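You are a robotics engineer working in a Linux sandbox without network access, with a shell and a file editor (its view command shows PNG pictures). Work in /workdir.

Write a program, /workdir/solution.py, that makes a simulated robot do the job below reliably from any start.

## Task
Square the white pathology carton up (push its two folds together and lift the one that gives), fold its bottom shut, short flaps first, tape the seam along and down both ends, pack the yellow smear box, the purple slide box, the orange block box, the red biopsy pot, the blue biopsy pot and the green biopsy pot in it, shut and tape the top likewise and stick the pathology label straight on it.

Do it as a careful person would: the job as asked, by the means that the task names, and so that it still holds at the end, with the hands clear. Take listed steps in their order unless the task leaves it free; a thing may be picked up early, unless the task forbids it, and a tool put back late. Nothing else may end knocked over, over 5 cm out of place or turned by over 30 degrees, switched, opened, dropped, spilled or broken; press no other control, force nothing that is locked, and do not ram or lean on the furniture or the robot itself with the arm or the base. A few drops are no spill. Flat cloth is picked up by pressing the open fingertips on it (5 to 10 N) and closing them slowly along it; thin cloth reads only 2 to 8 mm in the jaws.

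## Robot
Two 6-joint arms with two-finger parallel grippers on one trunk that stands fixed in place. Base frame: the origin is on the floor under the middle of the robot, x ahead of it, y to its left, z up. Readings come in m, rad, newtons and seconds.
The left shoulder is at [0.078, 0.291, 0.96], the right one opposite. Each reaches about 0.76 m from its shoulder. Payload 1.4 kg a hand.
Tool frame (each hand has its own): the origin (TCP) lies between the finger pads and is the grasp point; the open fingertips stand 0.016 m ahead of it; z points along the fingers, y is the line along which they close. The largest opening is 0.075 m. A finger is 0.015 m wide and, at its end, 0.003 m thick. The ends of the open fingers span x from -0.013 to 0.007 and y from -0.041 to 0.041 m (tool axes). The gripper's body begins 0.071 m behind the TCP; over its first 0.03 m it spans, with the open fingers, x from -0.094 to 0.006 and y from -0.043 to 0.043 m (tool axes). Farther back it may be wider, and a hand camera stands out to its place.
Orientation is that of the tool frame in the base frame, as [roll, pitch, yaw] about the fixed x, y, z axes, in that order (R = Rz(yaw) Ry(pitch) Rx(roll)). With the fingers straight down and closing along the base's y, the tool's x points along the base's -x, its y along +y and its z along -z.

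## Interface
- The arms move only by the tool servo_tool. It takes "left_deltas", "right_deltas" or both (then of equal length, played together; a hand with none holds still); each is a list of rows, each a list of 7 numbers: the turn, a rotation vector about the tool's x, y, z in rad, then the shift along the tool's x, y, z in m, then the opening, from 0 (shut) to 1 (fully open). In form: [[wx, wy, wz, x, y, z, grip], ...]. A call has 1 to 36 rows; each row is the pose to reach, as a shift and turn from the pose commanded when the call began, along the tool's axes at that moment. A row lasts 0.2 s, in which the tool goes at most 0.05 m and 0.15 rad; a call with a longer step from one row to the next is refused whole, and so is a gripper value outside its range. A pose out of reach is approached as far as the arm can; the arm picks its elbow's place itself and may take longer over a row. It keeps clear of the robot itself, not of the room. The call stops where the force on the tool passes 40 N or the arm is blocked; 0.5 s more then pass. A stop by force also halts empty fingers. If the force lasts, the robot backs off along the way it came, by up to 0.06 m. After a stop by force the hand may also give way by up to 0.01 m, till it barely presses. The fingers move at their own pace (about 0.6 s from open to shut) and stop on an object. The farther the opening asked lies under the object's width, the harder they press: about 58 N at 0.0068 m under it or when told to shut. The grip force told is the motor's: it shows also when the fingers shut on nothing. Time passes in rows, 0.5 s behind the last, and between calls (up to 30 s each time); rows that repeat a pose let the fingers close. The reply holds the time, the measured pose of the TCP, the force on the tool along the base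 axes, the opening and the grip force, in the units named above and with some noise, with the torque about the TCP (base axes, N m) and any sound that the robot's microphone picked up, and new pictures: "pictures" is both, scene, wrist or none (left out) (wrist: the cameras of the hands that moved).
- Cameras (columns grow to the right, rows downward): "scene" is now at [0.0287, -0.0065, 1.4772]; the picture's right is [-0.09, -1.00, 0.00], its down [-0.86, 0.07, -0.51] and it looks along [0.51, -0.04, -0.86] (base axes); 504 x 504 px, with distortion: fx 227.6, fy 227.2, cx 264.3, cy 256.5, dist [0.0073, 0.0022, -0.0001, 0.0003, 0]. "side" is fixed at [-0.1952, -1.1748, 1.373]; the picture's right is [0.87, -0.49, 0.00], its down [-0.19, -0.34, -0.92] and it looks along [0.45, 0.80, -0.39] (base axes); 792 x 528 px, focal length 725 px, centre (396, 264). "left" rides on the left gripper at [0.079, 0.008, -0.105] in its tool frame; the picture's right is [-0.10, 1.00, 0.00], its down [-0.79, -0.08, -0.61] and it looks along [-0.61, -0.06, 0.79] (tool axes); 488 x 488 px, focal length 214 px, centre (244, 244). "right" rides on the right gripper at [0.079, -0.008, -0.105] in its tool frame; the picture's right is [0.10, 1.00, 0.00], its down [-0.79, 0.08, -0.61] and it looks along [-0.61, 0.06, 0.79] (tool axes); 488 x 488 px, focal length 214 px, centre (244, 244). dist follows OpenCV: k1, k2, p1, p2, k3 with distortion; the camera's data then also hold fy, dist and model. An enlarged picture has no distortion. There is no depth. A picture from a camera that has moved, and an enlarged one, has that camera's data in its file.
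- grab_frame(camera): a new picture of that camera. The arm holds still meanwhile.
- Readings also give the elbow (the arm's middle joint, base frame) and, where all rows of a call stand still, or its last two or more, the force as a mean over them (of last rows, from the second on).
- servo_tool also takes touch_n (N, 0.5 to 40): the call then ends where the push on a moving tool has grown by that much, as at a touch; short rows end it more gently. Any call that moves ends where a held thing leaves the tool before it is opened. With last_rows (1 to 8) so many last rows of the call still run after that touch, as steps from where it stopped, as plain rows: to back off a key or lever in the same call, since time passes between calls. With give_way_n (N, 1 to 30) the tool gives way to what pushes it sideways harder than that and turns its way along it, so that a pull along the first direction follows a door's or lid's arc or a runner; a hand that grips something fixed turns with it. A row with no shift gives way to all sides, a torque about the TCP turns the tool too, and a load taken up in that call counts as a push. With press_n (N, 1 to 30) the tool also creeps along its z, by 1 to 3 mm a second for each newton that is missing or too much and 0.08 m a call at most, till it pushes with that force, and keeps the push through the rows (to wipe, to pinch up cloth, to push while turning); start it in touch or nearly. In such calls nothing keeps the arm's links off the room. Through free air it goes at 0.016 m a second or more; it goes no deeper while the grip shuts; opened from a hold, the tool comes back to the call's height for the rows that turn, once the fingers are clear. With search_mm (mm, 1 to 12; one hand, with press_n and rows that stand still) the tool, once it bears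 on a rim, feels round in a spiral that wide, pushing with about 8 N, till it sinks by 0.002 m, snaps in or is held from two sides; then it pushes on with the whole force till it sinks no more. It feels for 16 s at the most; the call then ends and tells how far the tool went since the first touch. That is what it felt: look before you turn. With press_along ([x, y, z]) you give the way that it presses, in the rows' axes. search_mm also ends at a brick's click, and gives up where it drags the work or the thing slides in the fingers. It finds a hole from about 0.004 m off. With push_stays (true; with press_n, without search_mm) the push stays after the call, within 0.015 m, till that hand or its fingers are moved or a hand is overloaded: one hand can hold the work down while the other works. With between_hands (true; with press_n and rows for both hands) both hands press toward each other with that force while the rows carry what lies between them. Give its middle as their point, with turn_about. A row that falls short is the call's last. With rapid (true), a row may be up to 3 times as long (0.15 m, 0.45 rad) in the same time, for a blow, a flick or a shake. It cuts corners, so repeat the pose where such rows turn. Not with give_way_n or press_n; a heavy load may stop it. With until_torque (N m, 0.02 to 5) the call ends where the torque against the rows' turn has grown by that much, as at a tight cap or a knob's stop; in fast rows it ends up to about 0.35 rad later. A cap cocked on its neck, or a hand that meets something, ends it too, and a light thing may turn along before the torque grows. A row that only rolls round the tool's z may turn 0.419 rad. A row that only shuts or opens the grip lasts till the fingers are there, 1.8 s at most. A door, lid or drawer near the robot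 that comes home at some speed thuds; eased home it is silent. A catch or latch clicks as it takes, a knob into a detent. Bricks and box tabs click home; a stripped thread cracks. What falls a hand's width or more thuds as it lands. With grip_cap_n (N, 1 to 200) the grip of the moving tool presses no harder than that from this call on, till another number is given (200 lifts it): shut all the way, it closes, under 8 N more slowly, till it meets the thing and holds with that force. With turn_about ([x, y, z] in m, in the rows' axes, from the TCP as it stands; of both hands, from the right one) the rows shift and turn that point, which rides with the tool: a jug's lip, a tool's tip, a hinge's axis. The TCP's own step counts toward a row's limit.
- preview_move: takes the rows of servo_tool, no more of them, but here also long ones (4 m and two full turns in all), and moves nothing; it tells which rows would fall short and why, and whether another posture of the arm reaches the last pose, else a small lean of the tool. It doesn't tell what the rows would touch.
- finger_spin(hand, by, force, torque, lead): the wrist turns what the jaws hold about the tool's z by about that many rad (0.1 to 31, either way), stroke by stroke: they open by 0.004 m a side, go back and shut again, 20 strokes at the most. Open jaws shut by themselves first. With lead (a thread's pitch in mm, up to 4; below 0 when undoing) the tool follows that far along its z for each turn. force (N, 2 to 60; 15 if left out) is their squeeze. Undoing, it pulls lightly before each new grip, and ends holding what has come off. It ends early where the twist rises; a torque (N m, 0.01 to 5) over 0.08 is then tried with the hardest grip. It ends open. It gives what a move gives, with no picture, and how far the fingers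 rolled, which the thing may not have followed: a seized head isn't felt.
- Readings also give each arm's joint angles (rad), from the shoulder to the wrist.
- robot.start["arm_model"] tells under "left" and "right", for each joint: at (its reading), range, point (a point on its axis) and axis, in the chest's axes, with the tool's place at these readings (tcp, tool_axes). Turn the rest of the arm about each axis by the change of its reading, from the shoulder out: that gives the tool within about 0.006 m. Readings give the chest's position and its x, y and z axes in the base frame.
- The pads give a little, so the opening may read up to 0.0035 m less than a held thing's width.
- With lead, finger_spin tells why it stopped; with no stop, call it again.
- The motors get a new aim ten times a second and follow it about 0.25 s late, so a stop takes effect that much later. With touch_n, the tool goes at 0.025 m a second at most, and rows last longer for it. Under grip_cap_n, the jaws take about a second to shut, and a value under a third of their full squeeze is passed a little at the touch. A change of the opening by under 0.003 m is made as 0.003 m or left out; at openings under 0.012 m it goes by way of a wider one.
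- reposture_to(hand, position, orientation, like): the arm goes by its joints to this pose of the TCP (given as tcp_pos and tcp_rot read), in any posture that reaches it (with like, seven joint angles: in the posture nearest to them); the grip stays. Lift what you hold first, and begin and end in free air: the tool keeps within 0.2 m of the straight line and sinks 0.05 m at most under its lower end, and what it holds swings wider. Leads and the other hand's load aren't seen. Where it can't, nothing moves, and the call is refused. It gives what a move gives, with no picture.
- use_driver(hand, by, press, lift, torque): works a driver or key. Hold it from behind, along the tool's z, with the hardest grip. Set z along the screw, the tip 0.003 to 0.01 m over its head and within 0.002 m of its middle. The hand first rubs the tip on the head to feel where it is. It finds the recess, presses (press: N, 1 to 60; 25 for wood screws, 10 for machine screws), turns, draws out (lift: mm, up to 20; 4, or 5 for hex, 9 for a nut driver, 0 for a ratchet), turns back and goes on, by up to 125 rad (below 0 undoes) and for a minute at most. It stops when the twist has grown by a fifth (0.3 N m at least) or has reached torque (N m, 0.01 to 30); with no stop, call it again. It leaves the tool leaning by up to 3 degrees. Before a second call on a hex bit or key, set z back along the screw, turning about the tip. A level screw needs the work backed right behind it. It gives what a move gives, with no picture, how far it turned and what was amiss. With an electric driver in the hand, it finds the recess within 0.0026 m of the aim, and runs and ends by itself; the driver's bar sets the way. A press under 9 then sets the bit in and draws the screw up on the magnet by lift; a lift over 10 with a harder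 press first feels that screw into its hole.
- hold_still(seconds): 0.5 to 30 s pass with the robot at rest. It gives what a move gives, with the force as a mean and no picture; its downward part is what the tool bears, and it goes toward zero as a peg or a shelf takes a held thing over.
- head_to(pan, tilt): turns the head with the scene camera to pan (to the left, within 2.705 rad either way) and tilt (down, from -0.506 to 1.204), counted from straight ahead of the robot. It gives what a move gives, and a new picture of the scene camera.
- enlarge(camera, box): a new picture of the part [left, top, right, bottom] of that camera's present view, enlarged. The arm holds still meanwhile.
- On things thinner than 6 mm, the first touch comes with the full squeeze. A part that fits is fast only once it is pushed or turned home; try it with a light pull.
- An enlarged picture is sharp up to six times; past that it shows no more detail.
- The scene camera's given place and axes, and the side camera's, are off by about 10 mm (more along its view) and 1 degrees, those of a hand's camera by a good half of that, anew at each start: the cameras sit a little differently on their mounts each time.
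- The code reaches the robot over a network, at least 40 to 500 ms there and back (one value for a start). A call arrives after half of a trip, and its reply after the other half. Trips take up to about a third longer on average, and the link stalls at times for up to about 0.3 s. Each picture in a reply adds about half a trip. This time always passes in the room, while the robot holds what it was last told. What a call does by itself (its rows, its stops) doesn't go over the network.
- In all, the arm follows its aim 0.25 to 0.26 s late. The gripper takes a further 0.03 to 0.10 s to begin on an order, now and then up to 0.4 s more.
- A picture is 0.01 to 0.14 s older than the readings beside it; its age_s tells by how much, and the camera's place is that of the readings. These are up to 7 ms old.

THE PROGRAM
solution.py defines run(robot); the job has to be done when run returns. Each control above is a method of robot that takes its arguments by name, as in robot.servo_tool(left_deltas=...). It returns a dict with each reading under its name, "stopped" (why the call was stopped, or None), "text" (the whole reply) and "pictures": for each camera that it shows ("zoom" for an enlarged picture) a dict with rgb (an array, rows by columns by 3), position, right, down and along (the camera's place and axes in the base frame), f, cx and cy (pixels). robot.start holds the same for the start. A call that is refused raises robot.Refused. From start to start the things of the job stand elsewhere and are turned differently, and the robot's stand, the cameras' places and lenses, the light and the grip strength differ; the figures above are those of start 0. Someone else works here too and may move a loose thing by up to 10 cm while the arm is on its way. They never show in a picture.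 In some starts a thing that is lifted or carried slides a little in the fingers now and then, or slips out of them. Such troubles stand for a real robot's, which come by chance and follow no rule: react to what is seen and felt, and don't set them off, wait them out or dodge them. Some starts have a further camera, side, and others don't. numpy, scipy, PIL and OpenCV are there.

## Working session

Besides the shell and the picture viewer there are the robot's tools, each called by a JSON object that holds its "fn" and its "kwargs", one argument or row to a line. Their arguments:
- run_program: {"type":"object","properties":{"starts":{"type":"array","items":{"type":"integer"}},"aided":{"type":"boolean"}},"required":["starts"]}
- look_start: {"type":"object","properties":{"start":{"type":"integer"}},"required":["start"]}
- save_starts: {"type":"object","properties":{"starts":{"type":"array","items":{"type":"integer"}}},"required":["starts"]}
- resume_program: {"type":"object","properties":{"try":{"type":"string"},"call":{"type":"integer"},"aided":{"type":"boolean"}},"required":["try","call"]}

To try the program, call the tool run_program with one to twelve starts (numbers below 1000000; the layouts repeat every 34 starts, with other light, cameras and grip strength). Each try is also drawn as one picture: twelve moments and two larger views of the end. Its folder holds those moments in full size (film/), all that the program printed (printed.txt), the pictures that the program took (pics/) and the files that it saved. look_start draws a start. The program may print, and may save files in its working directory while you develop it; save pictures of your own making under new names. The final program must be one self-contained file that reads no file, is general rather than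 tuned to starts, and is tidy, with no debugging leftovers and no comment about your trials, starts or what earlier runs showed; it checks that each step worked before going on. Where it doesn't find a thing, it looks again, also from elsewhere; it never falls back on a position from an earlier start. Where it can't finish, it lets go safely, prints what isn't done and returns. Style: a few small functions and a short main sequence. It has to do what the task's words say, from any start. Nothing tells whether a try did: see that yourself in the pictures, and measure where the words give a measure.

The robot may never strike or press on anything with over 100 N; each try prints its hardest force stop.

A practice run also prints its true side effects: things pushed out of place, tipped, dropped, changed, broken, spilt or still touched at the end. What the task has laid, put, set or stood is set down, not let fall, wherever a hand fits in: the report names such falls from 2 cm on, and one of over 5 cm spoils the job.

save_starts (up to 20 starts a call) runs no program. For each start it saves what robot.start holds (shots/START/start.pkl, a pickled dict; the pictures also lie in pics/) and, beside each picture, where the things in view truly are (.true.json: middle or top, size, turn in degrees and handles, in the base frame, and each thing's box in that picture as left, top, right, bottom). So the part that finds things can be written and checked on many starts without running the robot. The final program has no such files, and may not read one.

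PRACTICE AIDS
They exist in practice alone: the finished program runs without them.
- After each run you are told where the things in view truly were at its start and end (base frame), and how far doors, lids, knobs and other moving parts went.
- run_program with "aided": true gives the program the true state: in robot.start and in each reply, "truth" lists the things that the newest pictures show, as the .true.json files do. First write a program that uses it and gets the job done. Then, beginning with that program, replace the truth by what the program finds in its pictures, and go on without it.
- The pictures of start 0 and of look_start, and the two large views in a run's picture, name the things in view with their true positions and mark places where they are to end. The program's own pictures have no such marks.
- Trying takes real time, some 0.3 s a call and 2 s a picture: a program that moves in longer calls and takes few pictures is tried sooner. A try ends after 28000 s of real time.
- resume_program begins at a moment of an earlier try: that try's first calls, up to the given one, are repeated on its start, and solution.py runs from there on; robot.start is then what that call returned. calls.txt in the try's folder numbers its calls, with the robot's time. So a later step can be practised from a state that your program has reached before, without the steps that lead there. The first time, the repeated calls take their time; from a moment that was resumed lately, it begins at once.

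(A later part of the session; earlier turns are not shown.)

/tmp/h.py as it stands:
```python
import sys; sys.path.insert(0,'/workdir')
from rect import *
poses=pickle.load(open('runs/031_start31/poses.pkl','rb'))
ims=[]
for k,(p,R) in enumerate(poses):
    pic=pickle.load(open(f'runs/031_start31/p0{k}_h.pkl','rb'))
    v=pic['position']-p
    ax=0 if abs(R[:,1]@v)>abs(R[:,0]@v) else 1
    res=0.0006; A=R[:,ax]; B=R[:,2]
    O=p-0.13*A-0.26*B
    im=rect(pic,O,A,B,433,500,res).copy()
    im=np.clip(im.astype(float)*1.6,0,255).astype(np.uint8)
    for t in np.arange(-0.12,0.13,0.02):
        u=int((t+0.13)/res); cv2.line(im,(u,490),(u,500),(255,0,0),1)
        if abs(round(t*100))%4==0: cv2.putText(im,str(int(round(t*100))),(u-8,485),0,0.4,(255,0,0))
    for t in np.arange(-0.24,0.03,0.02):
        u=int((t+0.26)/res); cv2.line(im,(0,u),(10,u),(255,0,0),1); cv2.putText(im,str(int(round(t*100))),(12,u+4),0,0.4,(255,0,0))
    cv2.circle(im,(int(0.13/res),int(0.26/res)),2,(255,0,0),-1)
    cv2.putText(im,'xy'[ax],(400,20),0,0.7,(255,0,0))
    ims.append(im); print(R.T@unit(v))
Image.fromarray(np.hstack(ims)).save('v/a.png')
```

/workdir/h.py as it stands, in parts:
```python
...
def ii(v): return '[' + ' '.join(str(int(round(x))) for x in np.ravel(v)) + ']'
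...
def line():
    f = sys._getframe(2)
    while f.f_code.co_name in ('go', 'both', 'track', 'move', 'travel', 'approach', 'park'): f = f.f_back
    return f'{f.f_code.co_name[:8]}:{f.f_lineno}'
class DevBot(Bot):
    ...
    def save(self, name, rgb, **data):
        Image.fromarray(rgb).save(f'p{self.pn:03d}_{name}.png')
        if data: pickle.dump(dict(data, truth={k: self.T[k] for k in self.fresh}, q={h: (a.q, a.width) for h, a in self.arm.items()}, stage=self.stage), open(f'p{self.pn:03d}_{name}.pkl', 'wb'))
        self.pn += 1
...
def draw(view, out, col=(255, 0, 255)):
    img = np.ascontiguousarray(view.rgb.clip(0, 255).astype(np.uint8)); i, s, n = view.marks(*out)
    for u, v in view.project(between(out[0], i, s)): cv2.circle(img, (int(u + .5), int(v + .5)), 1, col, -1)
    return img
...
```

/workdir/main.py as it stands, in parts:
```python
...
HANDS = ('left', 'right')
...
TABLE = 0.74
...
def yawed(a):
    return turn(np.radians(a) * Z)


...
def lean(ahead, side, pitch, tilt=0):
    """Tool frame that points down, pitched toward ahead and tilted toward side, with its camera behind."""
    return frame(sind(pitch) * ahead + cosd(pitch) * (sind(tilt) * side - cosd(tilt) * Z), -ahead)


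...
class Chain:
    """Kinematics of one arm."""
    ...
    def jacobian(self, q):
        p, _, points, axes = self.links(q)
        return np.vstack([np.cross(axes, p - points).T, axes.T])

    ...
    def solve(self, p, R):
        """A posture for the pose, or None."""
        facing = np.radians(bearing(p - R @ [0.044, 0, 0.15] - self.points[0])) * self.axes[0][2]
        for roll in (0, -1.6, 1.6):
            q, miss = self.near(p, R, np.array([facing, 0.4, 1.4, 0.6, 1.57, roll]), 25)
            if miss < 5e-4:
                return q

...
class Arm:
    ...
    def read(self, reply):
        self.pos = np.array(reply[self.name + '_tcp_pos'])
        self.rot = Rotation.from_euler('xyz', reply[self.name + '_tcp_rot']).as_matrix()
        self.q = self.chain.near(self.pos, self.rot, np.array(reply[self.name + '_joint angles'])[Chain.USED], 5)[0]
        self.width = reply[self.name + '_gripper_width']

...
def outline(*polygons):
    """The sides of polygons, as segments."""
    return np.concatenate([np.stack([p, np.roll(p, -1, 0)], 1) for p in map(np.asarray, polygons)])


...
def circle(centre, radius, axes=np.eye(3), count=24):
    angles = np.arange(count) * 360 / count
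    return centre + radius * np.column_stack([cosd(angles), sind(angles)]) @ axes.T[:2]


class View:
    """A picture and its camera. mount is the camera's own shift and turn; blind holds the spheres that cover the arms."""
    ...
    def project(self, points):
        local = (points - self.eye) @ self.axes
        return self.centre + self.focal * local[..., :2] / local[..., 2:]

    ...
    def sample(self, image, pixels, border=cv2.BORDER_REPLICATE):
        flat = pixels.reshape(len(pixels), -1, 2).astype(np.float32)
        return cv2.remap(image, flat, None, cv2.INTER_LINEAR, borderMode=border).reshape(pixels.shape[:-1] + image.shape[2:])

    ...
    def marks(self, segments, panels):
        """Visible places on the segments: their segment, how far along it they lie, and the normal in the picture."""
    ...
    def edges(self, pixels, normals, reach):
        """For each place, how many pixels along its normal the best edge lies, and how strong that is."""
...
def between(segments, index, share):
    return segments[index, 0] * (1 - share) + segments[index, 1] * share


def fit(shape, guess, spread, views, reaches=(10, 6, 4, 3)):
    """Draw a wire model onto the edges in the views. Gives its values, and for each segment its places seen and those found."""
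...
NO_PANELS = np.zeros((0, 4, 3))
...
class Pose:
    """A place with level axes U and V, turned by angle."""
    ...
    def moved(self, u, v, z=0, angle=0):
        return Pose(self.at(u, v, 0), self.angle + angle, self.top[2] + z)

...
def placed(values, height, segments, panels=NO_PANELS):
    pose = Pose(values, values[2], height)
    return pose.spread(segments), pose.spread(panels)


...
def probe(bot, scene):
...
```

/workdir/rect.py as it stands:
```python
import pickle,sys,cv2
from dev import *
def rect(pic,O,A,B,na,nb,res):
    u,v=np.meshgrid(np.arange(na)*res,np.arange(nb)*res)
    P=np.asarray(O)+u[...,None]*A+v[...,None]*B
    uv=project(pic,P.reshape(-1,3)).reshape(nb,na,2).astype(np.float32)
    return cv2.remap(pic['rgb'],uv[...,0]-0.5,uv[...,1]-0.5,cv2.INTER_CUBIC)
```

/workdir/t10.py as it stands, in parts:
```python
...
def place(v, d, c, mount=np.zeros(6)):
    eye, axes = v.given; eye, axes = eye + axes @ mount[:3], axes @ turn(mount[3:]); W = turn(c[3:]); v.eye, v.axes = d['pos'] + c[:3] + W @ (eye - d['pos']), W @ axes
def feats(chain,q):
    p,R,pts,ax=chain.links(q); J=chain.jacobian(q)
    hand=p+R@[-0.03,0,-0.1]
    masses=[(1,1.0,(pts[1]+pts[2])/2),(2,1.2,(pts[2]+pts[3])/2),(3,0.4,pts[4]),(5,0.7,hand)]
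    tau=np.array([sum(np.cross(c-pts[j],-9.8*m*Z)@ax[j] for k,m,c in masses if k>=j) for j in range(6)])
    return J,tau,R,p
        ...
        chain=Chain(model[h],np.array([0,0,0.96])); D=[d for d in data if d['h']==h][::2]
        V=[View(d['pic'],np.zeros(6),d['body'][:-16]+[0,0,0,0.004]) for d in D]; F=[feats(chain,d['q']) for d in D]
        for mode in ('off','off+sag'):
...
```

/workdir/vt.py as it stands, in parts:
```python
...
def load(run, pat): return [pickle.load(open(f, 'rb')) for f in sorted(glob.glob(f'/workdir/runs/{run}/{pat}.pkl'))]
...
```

```bash
cd /workdir; export OMP_NUM_THREADS=1; python - <<'E'
s=open('t10.py').read()
s=s.replace("def feats","""class WV(View):
    def __init__(s,pic):
        View.__init__(s,pic,np.zeros(6)); dark=(cv2.blur(s.rgb,(3,3)).max(-1)<85).astype(np.uint8); lab=cv2.connectedComponents(dark)[1]
        s.mask=cv2.dilate((lab==lab[440,244]).astype(np.uint8),np.ones((11,11))); s.mask[330:]=1
    def shows(s,points,panels=NO_PANELS):
        return View.shows(s,points,panels)&((points-s.eye)@s.axes[:,2]>0.03)&(s.sample(s.mask,s.project(points))==0)
def feats""")
s=s.replace("View(d['pic'],np.zeros(6),d['body'][:-16]+[0,0,0,0.004])","WV(d['pic'])")
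open('t10.py','w').write(s)
E
python t10.py
```

```text
31 l  0.73 off [-0.1  0.4  0.3  0.3  0.7  2.8] mt [2 1 -9] [0.1 0.8 0.3] sag [0 0 0 0 0] | res [1.  1.2 2.1] [0.2 0.1 0.2] tot [0 3 -4] [2 1 1]
31 l +sag 0.75 off [ 0.2 -0.7  0.3 -0.   1.1  3.1] mt [1 1 -7] [0.1 0.8 0.3] sag [1 0 24 -1 -2] | res [1.1 0.8 2.7] [0.2 0.2 0.1] tot [-2 3 -3] [2 1 1]
31 r  0.88 off [-1.5  0.4  1.6 -2.2 -2.8 -1.4] mt [-1 4 0] [-0.1 -0.1 -0.2] sag [0 0 0 0 0] | res [1.3 1.3 1.1] [0.2 0.2 0.2] tot [-1 -2 -8] [1 1 1]
31 r +sag 0.87 off [-1.5  0.7  1.5 -1.8 -2.9 -1.6] mt [-1 2 1] [-0.3 -0.2 -0.2] sag [-1 -1 7 3 -1] | res [1.  1.3 0.8] [0.2 0.1 0.2] tot [-1 -2 -7] [1 1 1]
5 l  0.68 off [-0.2  1.6 -2.   2.   0.7 -1. ] mt [-3 1 2] [0.3 0.7 0.8] sag [0 0 0 0 0] | res [1.1 1.6 2. ] [0.1 0.2 0.2] tot [2 3 -2] [1 1 1]
5 l +sag 0.77 off [ 0.1  2.6 -2.5  2.4  1.3 -0.4] mt [-2 1 2] [0.5 0.5 0.6] sag [-3 1 12 8 7] | res [0.8 1.6 2.1] [0.2 0.1 0.3] tot [2 2 1] [1 1 3]
5 r  0.75 off [-1.6 -0.3  1.2  0.4 -1.  -4.1] mt [-2 1 17] [ 0.2 -0.  -0.3] sag [0 0 0 0 0] | res [2.2 1.5 1.9] [0.2 0.2 0.3] tot [2 -14 -4] [2 1 1]
5 r +sag 0.81 off [-1.7  3.9 -1.1  2.1 -1.  -4.3] mt [-4 4 10] [-0.1  0.4  0.1] sag [-3 -3 3 -6 0] | res [1.  1.2 2. ] [0.2 0.2 0.2] tot [6 -12 -9] [1 1 2]
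12 l  0.83 off [ 0.4 -0.1  0.7 -1.1  1.2  0.1] mt [6 1 2] [-0.2  0.6  0.3] sag [0 0 0 0 0] | res [1.1 0.9 1.4] [0.2 0.1 0.3] tot [1 1 -2] [1 1 1]
12 l +sag 0.81 off [ 0.4 -0.7  0.  -0.8  1.5  0.2] mt [5 0 2] [-0.   0.5  0.2] sag [1 2 10 9 6] | res [1.  0.8 1.8] [0.2 0.1 0.3] tot [1 1 -1] [1 1 2]
12 r  0.89 off [-0.3  0.2  1.3 -2.1 -1.  -2.4] mt [1 3 -11] [-0.1  0.1 -0.1] sag [0 0 0 0 0] | res [1.2 1.1 0.9] [0.2 0.2 0.2] tot [1 0 -6] [1 1 1]
12 r +sag 0.91 off [-0.3 -0.5  1.2 -2.1 -1.1 -2.4] mt [1 2 -10] [-0.2  0.  -0.2] sag [1 1 -2 28 3] | res [1.3 1.4 1.1] [0.2 0.1 0.2] tot [0 0 -4] [1 1 1]
```

```bash
cd /workdir; export OMP_NUM_THREADS=1; cat > t11.py <<'E'
from h import *
ims=[]
for n,h in ((31,'left'),(5,'right'),(12,'left')):
    data=pickle.load(open(f'runs/084_start{n}/probe.pkl','rb'))[0]; D=[d for d in data if d['h']==h]; d=D[0]
    v=View(d['pic'],np.zeros(6)); im=np.median([x['pic']['rgb'] for x in D],0)
    im=(255*(im/255)**0.55).astype(np.uint8)
    S=4; big=cv2.resize(im[190:350,120:370],None,fx=S,fy=S,interpolation=cv2.INTER_CUBIC)
    for s in (1,-1):
        for x,y,z in ((.006,0,.016),(.006,0,0),(.006,0,-.02),(.006,0,-.04),(.006,0,-.06),(-.013,0,.016),(.006,.012,-.015),(.006,.025,-.03),(.006,.025,-.06)):
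            u=(v.project(d['pos']+d['rot']@[x,s*(y+d['width']/2),z])-[120,190]+.5)*S; cv2.circle(big,tuple(u.astype(int)),3,(255,0,0),-1)
    ims.append(big); print(d['rot'].T@(v.eye-d['pos']),v.focal,v.centre,d['width'])
Image.fromarray(np.vstack(ims[:2])).save('v/a.png')
E
python t11.py
```

```text
[ 0.079  0.007 -0.106] [213.6 213.6] [243.5 243.5] 0.075
[ 0.079 -0.008 -0.105] [213.6 213.6] [243.5 243.5] 0.075
[ 0.079  0.007 -0.105] [213.6 213.6] [243.5 243.5] 0.075
```

View /workdir/v/a.png

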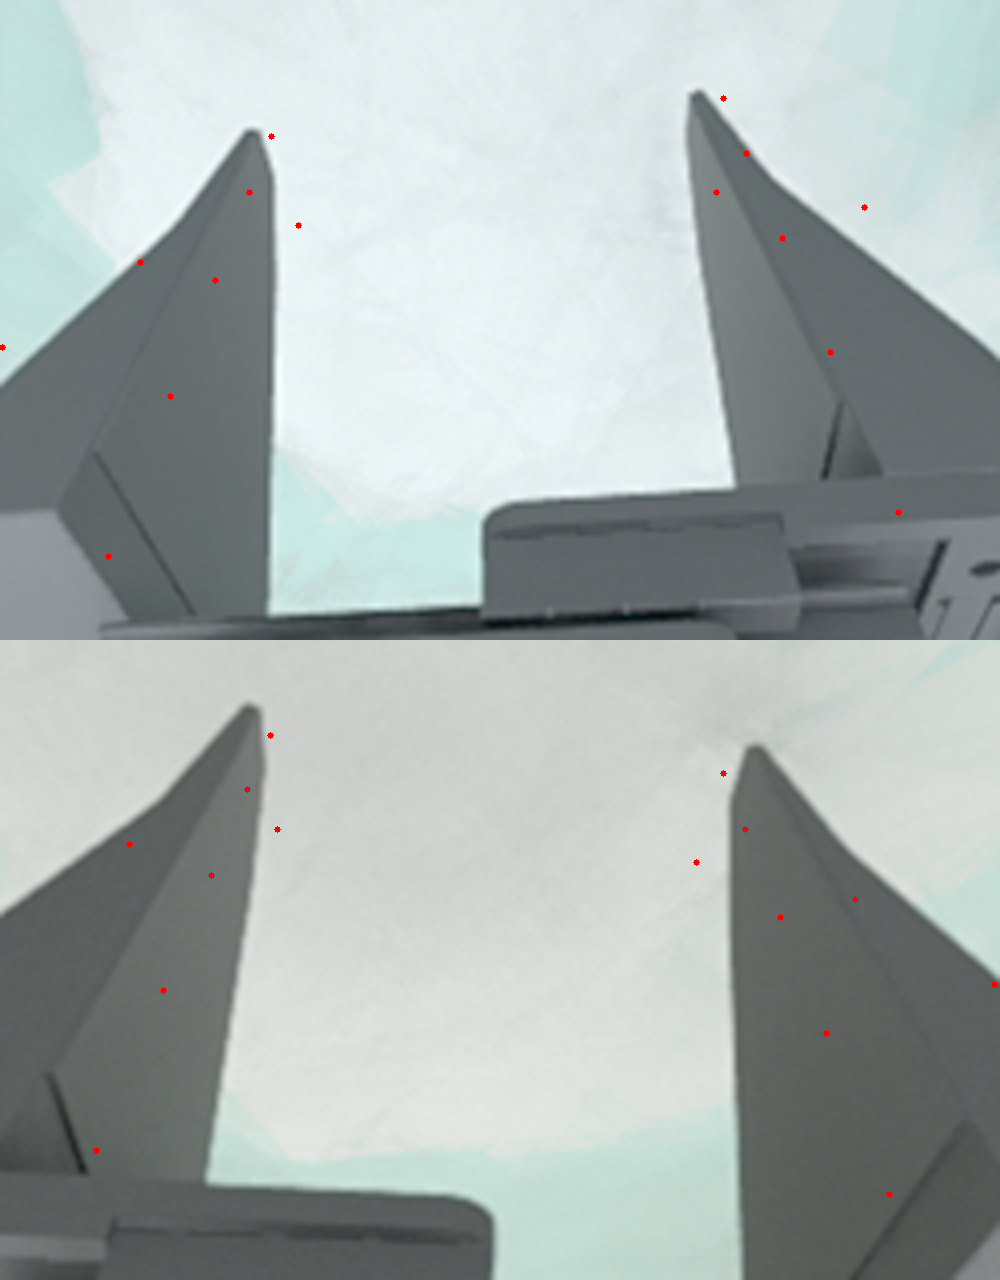

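```bash
cd /workdir; export OMP_NUM_THREADS=1; cat > t12.py <<'E'
from h import *
P=[]
for n in range(34):
    st=pickle.load(open(f'shots/{n}/start.pkl','rb'))
    for h in HANDS:
        pic=st['pictures'][h]; R=Rotation.from_euler('xyz',st[h+'_tcp_rot']).as_matrix(); p=np.array(st[h+'_tcp_pos'])
        q=dict(pic,position=R.T@(np.array(pic['position'])-p),**{k:R.T@np.array(pic[k]) for k in ('right','down','along')})
        P.append((View(q,np.zeros(6)),st[h+'_gripper_width'],h))
print(np.std([v.given[0]*[1,1 if h=='left' else -1,1] for v,w,h in P],0),np.std([v.focal for v,w,h in P],0),np.std([w for v,w,h in P]))
def wire(g,w=0.075):
    zA,xB,zB,xC,zC,tD,tE,zE,tF=g
    a=np.array([(-.05,0,zA),(xB,0,zB),(xC,0,zC)]); b=np.array([(xC,tD,zC),(.006,tE,zE),(.006,tF,-.022)])
    seg=np.array([a[:2],a[1:],b[:2],b[1:]])+[0,w/2,0]
    return np.vstack([seg,seg*[1,-1,1]]),NO_PANELS
g=np.array([-.025,-.004,.013,.005,.016,.002,.004,-.004,.015]); M=np.zeros((len(P),6))
for it in range(6):
    sh=[]
    for k,(v,w,h) in enumerate(P):
        def shape(m): v.place(m); return wire(g)
        M[k],s,f=fit(shape,np.zeros(6),[.005]*3+[.008]*3,[v],(16,10,6,4,3)); sh.append(f.sum()/s.sum())
    good=np.array(sh)>0.85
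    mean=np.array([M[[k for k in range(len(P)) if P[k][2]==h and good[k]]].mean(0) for h in HANDS]); sym=(mean[0]+mean[1]*[-1,1,1,1,-1,-1])/2
    for k,(v,w,h) in enumerate(P): v.place(M[k]-sym*([1]*6 if h=='left' else np.array([-1,1,1,1,-1,-1])))
    g,s,f=fit(wire,g,[.003]*9,[v for (v,w,h),ok in zip(P,good) if ok],(4,3))
    print(good.sum(),np.round(np.mean(sh),2),np.round(g*1000,1),np.round(mean*1000,1).tolist(),np.round(M[good].std(0)*1000,1),np.round(f/s,2))
ims=[]
for k in list(np.argsort(sh)[:3])+[10]:
    v=P[k][0]; v.place(M[k]); big=cv2.resize(v.rgb[190:320,140:350].astype(np.uint8),None,fx=3,fy=3,interpolation=cv2.INTER_CUBIC)
    for a,b in (v.project(wire(g)[0])-[140,190]+.5)*3: cv2.line(big,tuple(a.astype(int)),tuple(b.astype(int)),(255,0,0),1)
    ims.append(big)
Image.fromarray(np.vstack([np.hstack(ims[:2]),np.hstack(ims[2:])])).save('v/a.png')
E
python t12.py
```

```text
[0.001 0.    0.001] [0. 0.] 7.64705882352963e-05
0 0.56 [-25.  -4.  13.   5.  16.   2.   4.  -4.  15.] [[nan, nan, nan, nan, nan, nan], [nan, nan, nan, nan, nan, nan]] [nan nan nan nan nan nan] [nan nan nan nan nan nan nan nan]
0 0.56 [-25.  -4.  13.   5.  16.   2.   4.  -4.  15.] [[nan, nan, nan, nan, nan, nan], [nan, nan, nan, nan, nan, nan]] [nan nan nan nan nan nan] [nan nan nan nan nan nan nan nan]
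0 0.56 [-25.  -4.  13.   5.  16.   2.   4.  -4.  15.] [[nan, nan, nan, nan, nan, nan], [nan, nan, nan, nan, nan, nan]] [nan nan nan nan nan nan] [nan nan nan nan nan nan nan nan]
0 0.56 [-25.  -4.  13.   5.  16.   2.   4.  -4.  15.] [[nan, nan, nan, nan, nan, nan], [nan, nan, nan, nan, nan, nan]] [nan nan nan nan nan nan] [nan nan nan nan nan nan nan nan]
0 0.56 [-25.  -4.  13.   5.  16.   2.   4.  -4.  15.] [[nan, nan, nan, nan, nan, nan], [nan, nan, nan, nan, nan, nan]] [nan nan nan nan nan nan] [nan nan nan nan nan nan nan nan]
0 0.56 [-25.  -4.  13.   5.  16.   2.   4.  -4.  15.] [[nan, nan, nan, nan, nan, nan], [nan, nan, nan, nan, nan, nan]] [nan nan nan nan nan nan] [nan nan nan nan nan nan nan nan]/workdir/t12.py:22: RuntimeWarning: Mean of empty slice.
  mean=np.array([M[[k for k in range(len(P)) if P[k][2]==h and good[k]]].mean(0) for h in HANDS]); sym=(mean[0]+mean[1]*[-1,1,1,1,-1,-1])/2
numpy/_core/_methods.py:136: RuntimeWarning: invalid value encountered in divide
  ret = um.true_divide(
numpy/_core/_methods.py:222: RuntimeWarning: Degrees of freedom <= 0 for slice
  ret = _var(a, axis=axis, dtype=dtype, out=out, ddof=ddof,
numpy/_core/_methods.py:180: RuntimeWarning: invalid value encountered in divide
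  arrmean = um.true_divide(arrmean, div, out=arrmean,
numpy/_core/_methods.py:211: RuntimeWarning: invalid value encountered in divide
  ret = um.true_divide(
/workdir/t12.py:25: RuntimeWarning: invalid value encountered in divide
  print(good.sum(),np.round(np.mean(sh),2),np.round(g*1000,1),np.round(mean*1000,1).tolist(),np.round(M[good].std(0)*1000,1),np.round(f/s,2))
```

```bash
cd /workdir; export OMP_NUM_THREADS=1; cat > t13.py <<'E'
from h import *
for n,h,tips,inner,outer in ((31,'left',[(258,130),(692,92)],[(-1,(273,180)),(-1,(269,600)),(1,(686,135)),(1,(735,485))],[(-1,(247,131)),(-1,(178,228)),(-1,(0,385)),(1,(704,92)),(1,(770,175)),(1,(1000,357))]),
   (5,'right',[(257,67),(747,106)],[(-1,(265,125)),(-1,(207,540)),(1,(731,165)),(1,(745,640))],[(-1,(243,66)),(-1,(160,160)),(-1,(0,277)),(1,(762,107)),(1,(850,210)),(1,(1000,333))])):
    d=[d for d in pickle.load(open(f'runs/084_start{n}/probe.pkl','rb'))[0] if d['h']==h][0]; pic=d['pic']; R,p=d['rot'],d['pos']
    v=View(dict(pic,position=R.T@(np.array(pic['position'])-p),**{k:R.T@np.array(pic[k]) for k in ('right','down','along')}),np.zeros(6))
    px=lambda u:np.array(u)/4-.5+[120,190]
    def r(m): v.place(np.r_[m,0,0,0]); return (v.project(np.array([(.005,-.0375,.016),(.005,.0375,.016)]))-px(tips)).ravel()
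    m=least_squares(r,np.zeros(3)).x; print(h,m*1000,r(m))
    for pts,k in ((inner,1),(outer,0)):
        for s,u in pts:
            ray=v.axes@np.r_[(px(u)-v.centre)/v.focal,1]; t=((s*.0375 if k else .006)-v.eye[k])/ray[k]; print(ii((v.eye+t*ray)*[1000,1000*s,1000]-[0,37.5,0]),end=' ')
        print()
E
python t13.py
```

```text
left [ 3.897  2.61  -5.125] [-0.013 -0.158  0.013  0.153]
[-6 0 16] [-48 0 -40] [-6 0 20] [-39 0 -31] 
[6 1 14] [6 5 -12] [6 19 -41] [6 2 14] [6 6 -11] [6 22 -47] 
right [-0.905  3.777 11.024] [ 0.031 -0.36  -0.032  0.372]
[-7 0 18] [-44 0 -32] [-5 0 15] [-45 0 -42] 
[6 1 14] [6 6 -12] [6 15 -34] [6 2 15] [6 7 -11] [6 17 -32] 
```

```bash
cd /workdir; export OMP_NUM_THREADS=1; sed -i 's/g=np.array(\[-.025,-.004,.013,.005,.016,.002,.004,-.004,.015\])/g=np.array([-.03,-.006,.016,.005,.016,.0015,.006,-.0115,.015])/; s/(-.05,0,zA)/(-.04,0,zA)/; s/(.006,tF,-.022)/(.006,tF,-.03)/; s/good=np.array(sh)>0.85/good=np.array(sh)>0.8/; s/np.round(f\/s,2))/np.round(f\/s,2)) if it in (0,5) else 0/' t12.py; python t12.py 2>&1 | head -8
```

```text
[0.001 0.    0.001] [0. 0.] 7.64705882352963e-05
66 0.98 [-31.3  -6.6  14.4   2.9  14.6   5.3   7.6 -12.3  15. ] [[-0.1, 0.5, 1.4, -0.5, 0.1, 0.5], [0.8, -0.4, 3.6, -0.3, 0.2, -0.3]] [2.8 3.4 5.5 1.1 1.1 0.9] [0.89 0.96 1.   1.   0.85 0.95 1.   1.  ]
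67 0.99 [-31.5  -8.2  12.6  -0.7  14.7   8.4   8.1 -13.7  15.3] [[-0.2, -0.2, 0.9, 0.2, -0.1, -0.0], [0.8, -1.0, 2.7, 0.5, 0.3, 0.2]] [2.8 3.5 5.8 1.  1.1 1.4] [0.83 0.96 1.   1.   0.8  0.96 1.   1.  ]
```

```bash
cd /workdir; export OMP_NUM_THREADS=1; python - <<'E'
s=open('t12.py').read()
s=s.replace("zA,xB,zB,xC,zC,tD,tE,zE,tF=g","zA,xB,tI,xC,tD,tE,zE,tF=g; zB=zC=.016").replace("a=np.array([(-.04,0,zA),(xB,0,zB),(xC,0,zC)])","a=np.array([(-.04,tI,zA),(xB,tI,zB),(xC,tI,zC)])")
s=s.replace("g=np.array([-.03,-.006,.016,.005,.016,.0015,.006,-.0115,.015])","g=g0=np.array([-.03,-.006,0,.005,.0015,.006,-.0115,.015])").replace("fit(wire,g,[.003]*9","fit(wire,g,[.002,.002,.002,1e-5,.002,.002,1e-5,.002]")
open('t12.py','w').write(s)
E
python t12.py 2>&1 | head -8
```

```text
[0.001 0.    0.001] [0. 0.] 7.64705882352963e-05
66 0.98 [-26.4  -9.5   1.1   5.    3.3   7.4 -11.5  15. ] [[-0.1, 0.5, 1.4, -0.5, 0.1, 0.5], [0.8, -0.4, 3.6, -0.3, 0.2, -0.3]] [2.8 3.4 5.5 1.1 1.1 0.9] [0.98 0.97 1.   1.   0.99 0.98 1.   1.  ]
66 0.97 [-24.3 -10.9   1.4   5.    3.4   7.5 -11.5  15. ] [[-0.1, 0.3, -0.8, 0.1, 0.2, 0.4], [0.7, -0.6, 1.4, 0.4, 0.1, -0.5]] [2.9 3.5 5.5 1.1 1.3 1.1] [0.99 0.93 1.   1.   0.99 0.95 1.   1.  ]
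```

```bash
cd /workdir; export OMP_NUM_THREADS=1; cat > t14.py <<'E'
from h import *
exec(open('t10.py').read().split('for n in (31')[0])
def fingers(w=0.075):
    a=np.array([(-.04,.0013,-.0245),(-.0108,.0013,.016),(.005,.0013,.016)]); b=np.array([(.005,.0034,.016),(.006,.0075,-.0115),(.006,.015,-.03)])
    seg=np.array([a[:2],a[1:],b[:2],b[1:]])+[0,w/2,0]
    return np.vstack([seg,seg*[1,-1,1]])
def wire(vals,g):
    u0,u1,v0,v1,z=g
    slots = [[(0.055 * s, 0.035 + v, 0), (0.1265 * s, 0.035 + v, 0)] for s in (-1, 1) for v in (-0.003, 0.003)]
    return placed(vals,TABLE+z,np.vstack([outline([(u0,v0,0),(u1,v0,0),(u1,v1,0),(u0,v1,0)]),slots]))
g0=np.array([-.1265,.1265,-.183,.183,.009])
if __name__=='__main__':
  ims=[]
  for n in (31,5,12):
    data, flat, T, model = pickle.load(open(f'runs/084_start{n}/probe.pkl','rb'))
    for h in HANDS:
        chain=Chain(model[h],np.array([0,0,0.96])); D=[d for d in data if d['h']==h][::2]
        v=View(D[0]['pic'],np.zeros(6))
        def fs(m): v.place(np.r_[m,0,0,0]); return D[0]['pos']+fingers()@D[0]['rot'].T,NO_PANELS
        m,s,f=fit(fs,np.zeros(3),[.005]*3,[v],(16,10,6,4,3)); m=np.r_[m,0,0,0]
        V=[WV(d['pic']) for d in D]; F=[feats(chain,d['q']) for d in D]
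        for mode in (0,1,2):
            def corr(x,f):
                w=f[2]@x[6:9]; return f[0]@(x[:6]+np.r_[0,x[9:12],0,0]*f[1])+np.r_[np.cross(w,-f[2]@[0,0,.016]),w]
            def shape(x):
                for v,d,f in zip(V,D,F): place(v,d,corr(x,f),m)
                return wire(flat.values,g0+x[12:])
            e=1e-7
            x,seen,found=fit(shape,np.zeros(17),np.r_[[.04]*6,[.01]*3,np.array([.004,.004,.02])*(1 if mode==2 else e),[.004 if mode else e]*5],V,(24,16,10,6,4,3,3))
            tot=np.array([corr(x,f) for f in F])
            print(n,h[0],mode,ii(m[:3]*1000),f'{found.sum()/seen.sum():.2f}','off',np.round(np.degrees(x[:6]),1),np.round(np.degrees(x[6:9]),1),'sag',ii(x[9:12]*1000),'g',ii(x[12:]*1000),'tot',ii(tot[:,:3].mean(0)*1000),ii(tot[:,:3].std(0)*1000))
            if mode==0 and n==5: ims+=[draw(v,shape(x))[:340] for v in V[:3]]
  Image.fromarray(np.vstack([np.hstack(ims[:3]),np.hstack(ims[3:])])).save('v/a.png')
E
python t14.py
```

```text
31 l 0 [4 2 -7] 0.76 off [-0.2  0.5  0.2  0.7  0.5  2.5] [-0.4 -0.1  0.2] sag [0 0 0] g [0 0 0 0 0] tot [-1 4 -5] [2 1 1]
31 l 1 [4 2 -7] 0.80 off [-0.2  0.5  0.7  0.1  0.3  2.6] [-0.7  0.1 -0.1] sag [0 0 0] g [-1 -6 0 1 -1] tot [-2 4 -7] [2 1 1]
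31 l 2 [4 2 -7] 0.79 off [-0.1  0.3  0.1 -0.1  0.8  2.5] [-0.6  0.4 -0.5] sag [1 0 28] g [1 -4 0 -1 -1] tot [0 3 -6] [2 1 1]
31 r 0 [0 1 3] 0.79 off [-1.5 -0.4  1.5 -1.4 -2.9 -2.1] [ 0.6 -0.1  0.4] sag [0 0 0] g [0 0 0 0 0] tot [-2 -2 -3] [1 1 1]
31 r 1 [0 1 3] 0.87 off [-1.4 -0.5  2.6 -2.3 -3.  -2.1] [ 0.4 -0.5  0.4] sag [0 0 0] g [-4 -2 3 -1 -1] tot [-5 -3 -7] [1 2 1]
31 r 2 [0 1 3] 0.88 off [-1.6  0.5  0.8 -1.5 -2.9 -2. ] [ 0.4 -0.5  0.3] sag [0 0 14] g [1 2 1 -1 0] tot [0 -2 -5] [2 1 1]
5 l 0 [-1 1 -2] 0.68 off [-0.5  2.5 -3.2  2.8  0.5 -1.4] [-1.4  0.  -0. ] sag [0 0 0] g [0 0 0 0 0] tot [5 3 -3] [2 1 2]
5 l 1 [-1 1 -2] 0.79 off [ 0.3  0.4 -0.8  2.   0.8 -0.2] [-0.6  0.3  0.5] sag [0 0 0] g [-9 -9 -5 3 3] tot [-3 2 0] [1 1 2]
5 l 2 [-1 1 -2] 0.77 off [ 0.4  1.9 -2.1  2.3  1.3 -0.3] [-0.6  0.5 -0. ] sag [-1 -1 21] g [-4 -3 -6 1 0] tot [0 1 0] [1 1 3]
5 r 0 [-2 4 8] 0.72 off [-1.8  1.6 -0.5  0.5 -1.1 -4.9] [0.6 0.  0.5] sag [0 0 0] g [0 0 0 0 0] tot [7 -12 -10] [1 1 2]
5 r 1 [-2 4 8] 0.83 off [-1.6 -0.5  0.5  2.6 -1.3 -3.9] [-0.4  0.1 -0.3] sag [0 0 0] g [-11 -7 -3 2 6] tot [-2 -17 0] [2 1 2]
5 r 2 [-2 4 8] 0.82 off [-1.8  3.3 -1.3  2.6 -1.1 -5. ] [-0.4  0.2  0.6] sag [-3 -3 18] g [-3 -3 -1 0 3] tot [5 -14 -6] [1 2 2]
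12 l 0 [8 0 1] 0.81 off [ 0.3  0.1  0.3 -0.8  1.1  0.1] [-0.8 -0.6 -0.1] sag [0 0 0] g [0 0 0 0 0] tot [1 0 -2] [1 1 1]
12 l 1 [8 0 1] 0.82 off [ 0.3  0.8 -0.  -0.8  1.3  0.3] [-0.4 -0.3  0.1] sag [0 0 0] g [1 0 -1 2 -4] tot [2 0 -5] [1 1 1]
12 l 2 [8 0 1] 0.82 off [ 0.3  0.3 -0.6  0.   1.4  0.2] [-0.3  0.1  0. ] sag [0 -1 9] g [2 1 -2 2 1] tot [4 0 0] [0 1 1]
12 r 0 [2 0 -7] 0.82 off [-0.1 -0.2  0.7 -1.2 -1.1 -3.2] [ 0.5 -0.6  0.7] sag [0 0 0] g [0 0 0 0 0] tot [-1 1 -1] [2 1 0]
12 r 1 [2 0 -7] 0.85 off [-0.4 -0.6  1.8 -2.2 -1.1 -3.1] [ 0.3 -0.4  0.5] sag [0 0 0] g [2 0 0 -2 0] tot [1 -1 -3] [2 1 1]
12 r 2 [2 0 -7] 0.89 off [ 0.1 -1.2  0.9 -2.5 -0.4 -2.3] [ 0.3 -0.6  0.1] sag [1 4 13] g [-1 -1 2 -4 -1] tot [-2 0 -4] [2 1 1]
```

View /workdir/v/a.png

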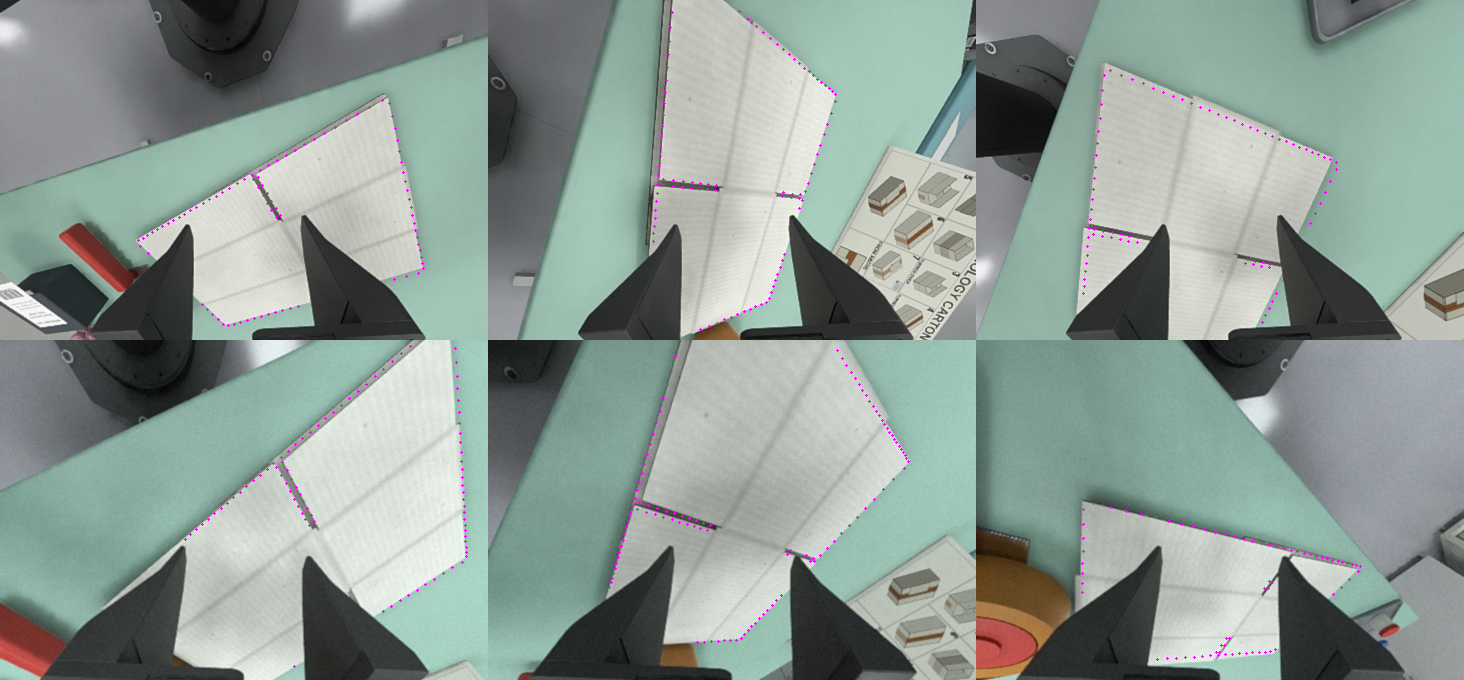

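```bash
cd /workdir; export OMP_NUM_THREADS=1; python - <<'E'
import pickle
T=pickle.load(open('runs/084_start12/probe.pkl','rb'))[2]
for k in ('C','C left wall','C back wall','C back bottom flap','C left bottom flap'): print(k,{a:b for a,b in T.get(k,{}).items() if a in('centre','size','yaw')})
E
cat > t15.py <<'E'
from t14 import *
def wire(vals,g=np.zeros(6)):
    u,e,w,zl,zr,zb=np.array([.1265,.182,.185,.007,.0125,0.0])+g
    def panel(v0,z0,v1,z1,u=u): return [(-u,v0,z0),(u,v0,z0),(u,v1,z1),(-u,v1,z1)]
    tops=np.array([panel(e,zl,.038,zr),panel(.032,zr,-e,zr)])
    lows=np.array([panel(e,zb,-.032,zb),panel(-.038,zb,-e,zb+.005)])
    seg=[]
    for s in (1,-1):
        f=lambda a,b:seg.append([(s*a[0],a[1],a[2]),(s*b[0],b[1],b[2])])
        for chain in ([(.054,.038,zr),(u,.038,zr),(u,e,zl),(.054,e,zl)],[(.054,.032,zr),(u,.032,zr),(u,-e,zr),(.054,-e,zr)],[(.054,e,zb),(u,e,zb),(u,-.032,zb)],[(u,-.038,zb),(u,-e,zb+.005),(.054,-e,zb+.005)]):
            for a,b in zip(chain,chain[1:]): f(a,b)
    return placed(vals,TABLE,np.array(seg),tops)
if __name__=='__main__':
  ims=[]
  for n in (31,5,12):
    data, flat, T, model = pickle.load(open(f'runs/084_start{n}/probe.pkl','rb'))
    c=np.array(T['C']['centre']); tv=Pose(c,flat.angle,0).moved(0,-.075).values; print(n,flat.values*1000,tv*1000)
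    for h in HANDS:
        chain=Chain(model[h],np.array([0,0,0.96])); D=[d for d in data if d['h']==h][::2]
        v=View(D[0]['pic'],np.zeros(6))
        def fs(m): v.place(np.r_[m,0,0,0]); return D[0]['pos']+fingers()@D[0]['rot'].T,NO_PANELS
        m,s,f=fit(fs,np.zeros(3),[.005]*3,[v],(16,10,6,4,3)); m=np.r_[m,0,0,0]
        V=[WV(d['pic']) for d in D]; F=[feats(chain,d['q']) for d in D]; x=np.zeros(20)
        for mode in (0,1,2):
            def corr(x,f):
                w=f[2]@x[6:9]; return f[0]@(x[:6]+np.r_[0,x[9:14]]*f[1])+np.r_[np.cross(w,-f[2]@[0,0,.016]),w]
            def shape(x):
                for v,d,f in zip(V,D,F): place(v,d,corr(x,f),m)
                return wire(flat.values,x[14:])
            e=1e-7
            x,seen,found=fit(shape,np.zeros(20),np.r_[[.04]*6,[.01]*3,np.array([.004,.004,.02,.02,.02])*(1 if mode else e),[.002 if mode==2 else e]*6],V,(24,16,12,8,6,4,4,3,3))
            tot=np.array([corr(x,f) for f in F])
            print(n,h[0],mode,f'{found.sum()/seen.sum():.2f}','off',np.round(np.degrees(x[:6]),1),np.round(np.degrees(x[6:9]),1),'sag',ii(x[9:14]*1000),'g',np.round(x[14:]*1000,1) if mode==2 else '','tot',ii(tot[:,:3].mean(0)*1000))
            if mode==1 and n==5: ims+=[draw(v,shape(x))[:340] for v in V[:3]]
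  Image.fromarray(np.vstack([np.hstack(ims[:3]),np.hstack(ims[3:])])).save('v/a.png')
E
python t15.py
```

```text
C {'centre': [0.445, 0.148, 0.742], 'size': [0.22, 0.101, 0.004], 'yaw': -88.0}
C left wall {'centre': [0.445, 0.183, 0.748]}
C back wall {'centre': [0.45, -0.002, 0.751]}
C back bottom flap {'centre': [0.361, -0.004, 0.751]}
C left bottom flap {'centre': [0.36, 0.181, 0.748]}
31 [  434.782  -106.943 13576.097] [  435.605  -106.904 13576.097]
31 l 0 0.80 off [ 0.  -0.2  1.   0.2  0.8  2.7] [-0.  -0.1 -0.4] sag [0 0 0 0 0] g  tot [-3 4 -4]
31 l 1 0.77 off [ 0.1 -0.8  1.2 -0.2  0.8  2.9] [-0.2 -0.3 -0.4] sag [0 2 -7 -20 0] g  tot [-3 5 -3]
31 l 2 0.82 off [-0.5 -0.1  0.5 -0.6  0.3  3. ] [-0.6  0.3  0.1] sag [1 2 20 16 -5] g [-4.2  0.4  0.  -2.5 -2.6  5. ] tot [1 5 -6]
31 r 0 0.77 off [-1.3 -0.4  1.6 -1.4 -2.5 -1.3] [ 0.5 -0.6 -0.2] sag [0 0 0 0 0] g  tot [-2 -2 -4]
31 r 1 0.89 off [-1.3 -0.5  2.3 -1.3 -2.5 -1.2] [ 0.8 -0.3 -0.2] sag [0 -4 16 16 4] g  tot [-2 -2 -2]
31 r 2 0.84 off [-1.3  0.8  1.1 -0.7 -2.4 -1.4] [ 0.6 -0.3 -0.1] sag [-1 -4 7 9 2] g [-2.2  0.6  0.  -2.4 -1.9  4.7] tot [0 -1 -4]
5 [  473.608    70.727 15630.372] [  470.207    70.774 15630.372]
5 l 0 0.73 off [-0.5  1.6 -1.7  1.5  0.6 -1.1] [-0.9 -0.4 -0.1] sag [0 0 0 0 0] g  tot [3 4 -4]
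5 l 1 0.75 off [ 0.1  2.8 -3.   2.3  1.2 -0. ] [-0.6 -0.4  0.3] sag [-2 1 10 -9 -4] g  tot [4 1 -1]
5 l 2 0.79 off [-0.2  3.  -2.8  1.7  0.9 -0.6] [-0.8  0.2  0.1] sag [-4 4 11 0 0] g [-0.3  2.1  0.  -2.  -2.4  5.3] tot [3 3 -1]
5 r 0 0.74 off [-1.7  1.7 -1.   1.  -0.9 -4.9] [ 0.8 -0.2  0.2] sag [0 0 0 0 0] g  tot [7 -12 -10]
5 r 1 0.76 off [-1.7  3.9 -0.7  1.5 -0.7 -4.9] [-0.1 -0.2  0.4] sag [-4 -3 9 -39 -1] g  tot [6 -13 -10]
5 r 2 0.80 off [-1.8  5.2 -2.   2.3 -0.8 -4.7] [-0.2 -0.1  0.2] sag [-4 -4 18 -15 -3] g [-0.4  1.   0.  -1.9 -2.6  4.9] tot [8 -12 -11]
12 [ 447.97    74.768 2272.006] [ 447.973   73.059 2272.006]
12 l 0 0.81 off [ 0.6 -0.5  0.9 -1.1  1.5  1.3] [-0.  -0.6  0.6] sag [0 0 0 0 0] g  tot [0 0 -1]
12 l 1 0.82 off [ 0.4 -0.6  0.8 -0.9  1.2  1.6] [ 0.1 -0.7  1. ] sag [0 1 -1 16 8] g  tot [-1 1 -1]
12 l 2 0.90 off [ 0.3  0.2 -0.4 -0.2  1.5  0.8] [0.2 0.  0.5] sag [0 1 8 9 11] g [-1.7  2.3  0.  -2.7 -2.3  5.3] tot [2 1 0]
12 r 0 0.84 off [-0.  -0.8  1.6 -1.7 -0.9 -3.2] [ 0.7 -0.7  0.8] sag [0 0 0 0 0] g  tot [-2 0 -1]
12 r 1 0.87 off [ 0.  -1.4  1.6 -2.1 -0.7 -3.1] [ 0.7 -0.5  0.9] sag [1 1 11 13 8] g  tot [-1 0 -1]
12 r 2 0.95 off [ 0.1 -1.   0.5 -2.  -0.4 -2.2] [ 0.5 -0.3  0.1] sag [1 4 10 22 3] g [ 0.8  0.1  0.  -2.1 -2.8  4.9] tot [-1 0 -2]
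```

```bash
cd /workdir; export OMP_NUM_THREADS=1; cat > t16.py <<'E'
from t14 import *
def wire(vals,zl=.0075,zr=.0125,u=.1265,e=.183):
    tops=np.array([[(-u,v0,z0),(u,v0,z0),(u,v1,z1),(-u,v1,z1)] for v0,z0,v1,z1 in ((e,zl,.038,zr),(.032,zr,-e,zr))])
    seg=[[(s*a[0],a[1],a[2]),(s*b[0],b[1],b[2])] for s in (1,-1) for c in ([(.054,.038,zr),(u,.038,zr),(u,e,zl),(.054,e,zl)],[(.054,.032,zr),(u,.032,zr),(u,-e,zr),(.054,-e,zr)]) for a,b in zip(c,c[1:])]
    return placed(vals,TABLE,np.array(seg))
rng=np.random.default_rng(0)
for n in (31,5,12):
    data, flat, T, model = pickle.load(open(f'runs/084_start{n}/probe.pkl','rb'))
    c=np.array(T['C']['centre']); tv=Pose(c,flat.angle,0).moved(0,-.075).values
    for h,s in ENDS:
        chain=Chain(model[h],np.array([0,0,0.96])); D=[d for d in data if d['h']==h][::2]
        work=[chain.solve(np.array(p),lean(yawed(a)[:,0],yawed(a)[:,1],b,t*s)) for p,a,b,t in (((.42,.19*s,.76),0,20,-30),((.46,.02*s,.93),-35*s,38,0),((.4,.45*s,.77),10*s,10,0),((.42,.1*s,.95),-80*s,30,10))]
        JW=np.array([chain.jacobian(q)[:3] for q in work if q is not None])
        v=View(D[0]['pic'],np.zeros(6))
        def fs(m): v.place(np.r_[m,0,0,0]); return D[0]['pos']+fingers()@D[0]['rot'].T,NO_PANELS
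        m,_,f=fit(fs,np.zeros(3),[.005]*3,[v],(16,10,6,4,3)); m=np.r_[m,0,0,0]
        VV=[WV(d['pic']) for d in D]; FF=[feats(chain,d['q']) for d in D]; out=[]
        for sub in [range(12)]+[rng.choice(12,6,replace=False) for _ in range(6)]:
            V,DD,F=[[A[k] for k in sub] for A in (VV,D,FF)]
            def corr(x,f):
                w=f[2]@x[6:9]; return f[0]@(x[:6]+np.array([0,0,0,.011,.011,0])*f[1])+np.r_[np.cross(w,-f[2]@[0,0,.016]),w]
            def shape(x):
                for v,d,f in zip(V,DD,F): place(v,d,corr(x,f),m)
                return wire(tv)
            x,seen,found=fit(shape,np.zeros(9),np.r_[[.03]*6,[.008]*3],V,(24,16,10,6,4,3,3)); out.append((JW@x[:6],found.sum()/seen.sum(),x))
        E=np.array([o[0] for o in out]); print(n,h[0],np.round([o[1] for o in out],2),np.round(np.degrees(out[0][2][:6]),1),ii(E[0]*1000),'rms',np.round(1000*np.sqrt(((E[1:]-E[0])**2).sum(-1).mean(0)),1))
E
python t16.py
```

```text
31 l [0.81 0.85 0.82 0.81 0.88 0.86 0.83] [-0.4 -0.2  0.5  0.6  0.2  2. ] [-4 2 -1 -2 5 -3 -6 -1 -1 -4 5 -3] rms [3.  3.2 2.4 2.6]
31 r [0.89 0.96 0.88 0.88 0.87 0.91 0.78] [-1.3 -0.   0.7 -1.  -2.4 -2. ] [0 -4 1 4 -4 -2 -1 -3 -2 3 -2 -1] rms [1.8 2.2 1.9 2.1]
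5 l [0.83 0.79 0.81 0.8  0.84 0.86 0.84] [ 0.2  1.  -1.5  1.8  1.2 -0.2] [1 2 -4 1 2 -2 -1 2 -1 1 2 -1] rms [2.2 2.3 1.7 1.9]
5 r [0.76 0.74 0.76 0.8  0.81 0.82 0.83] [-1.5  1.3 -0.8  1.3 -0.9 -3.8] [-1 -10 -6 6 -12 -8 -7 -8 -5 5 -9 -5] rms [2.3 2.4 2.1 2.2]
12 l [0.77 0.88 0.96 0.96 0.83 0.81 0.92] [ 0.8 -0.2 -0.6  0.4  1.6  1. ] [3 -2 1 -1 -3 4 3 0 3 0 -2 3] rms [2.7 3.1 2.6 2.9]
12 r [0.88 0.85 0.81 0.86 0.89 0.9  0.9 ] [-0.2 -0.4  0.5 -0.7 -0.6 -2. ] [0 -1 1 1 -1 1 1 -1 1 2 0 1] rms [1.  1.  1.1 1. ]
```

```bash
cd /workdir; export OMP_NUM_THREADS=1; cat >> t16.py <<'E'
        if (n,h)==(5,'right'):
            V,DD,F=VV,D,FF; sh=shape(out[0][2]); ims=[]
            for v in V[:9:1]:
                big=cv2.resize(v.rgb[:330].astype(np.uint8),None,fx=1,fy=1); i,s_,nn=v.marks(*sh); P=v.project(between(sh[0],i,s_)); w,st=v.edges(P,nn,4)
                for p,k,q in zip(P,w,nn): cv2.line(big,tuple(p.round().astype(int)),tuple((p+5*k*q).round().astype(int)),(255,0,0),1)
                ims.append(big)
            Image.fromarray(np.vstack([np.hstack(ims[k:k+3]) for k in (0,3,6)])).save('v/a.png')
E
python t16.py >/dev/null
```

```text
(no output)
```

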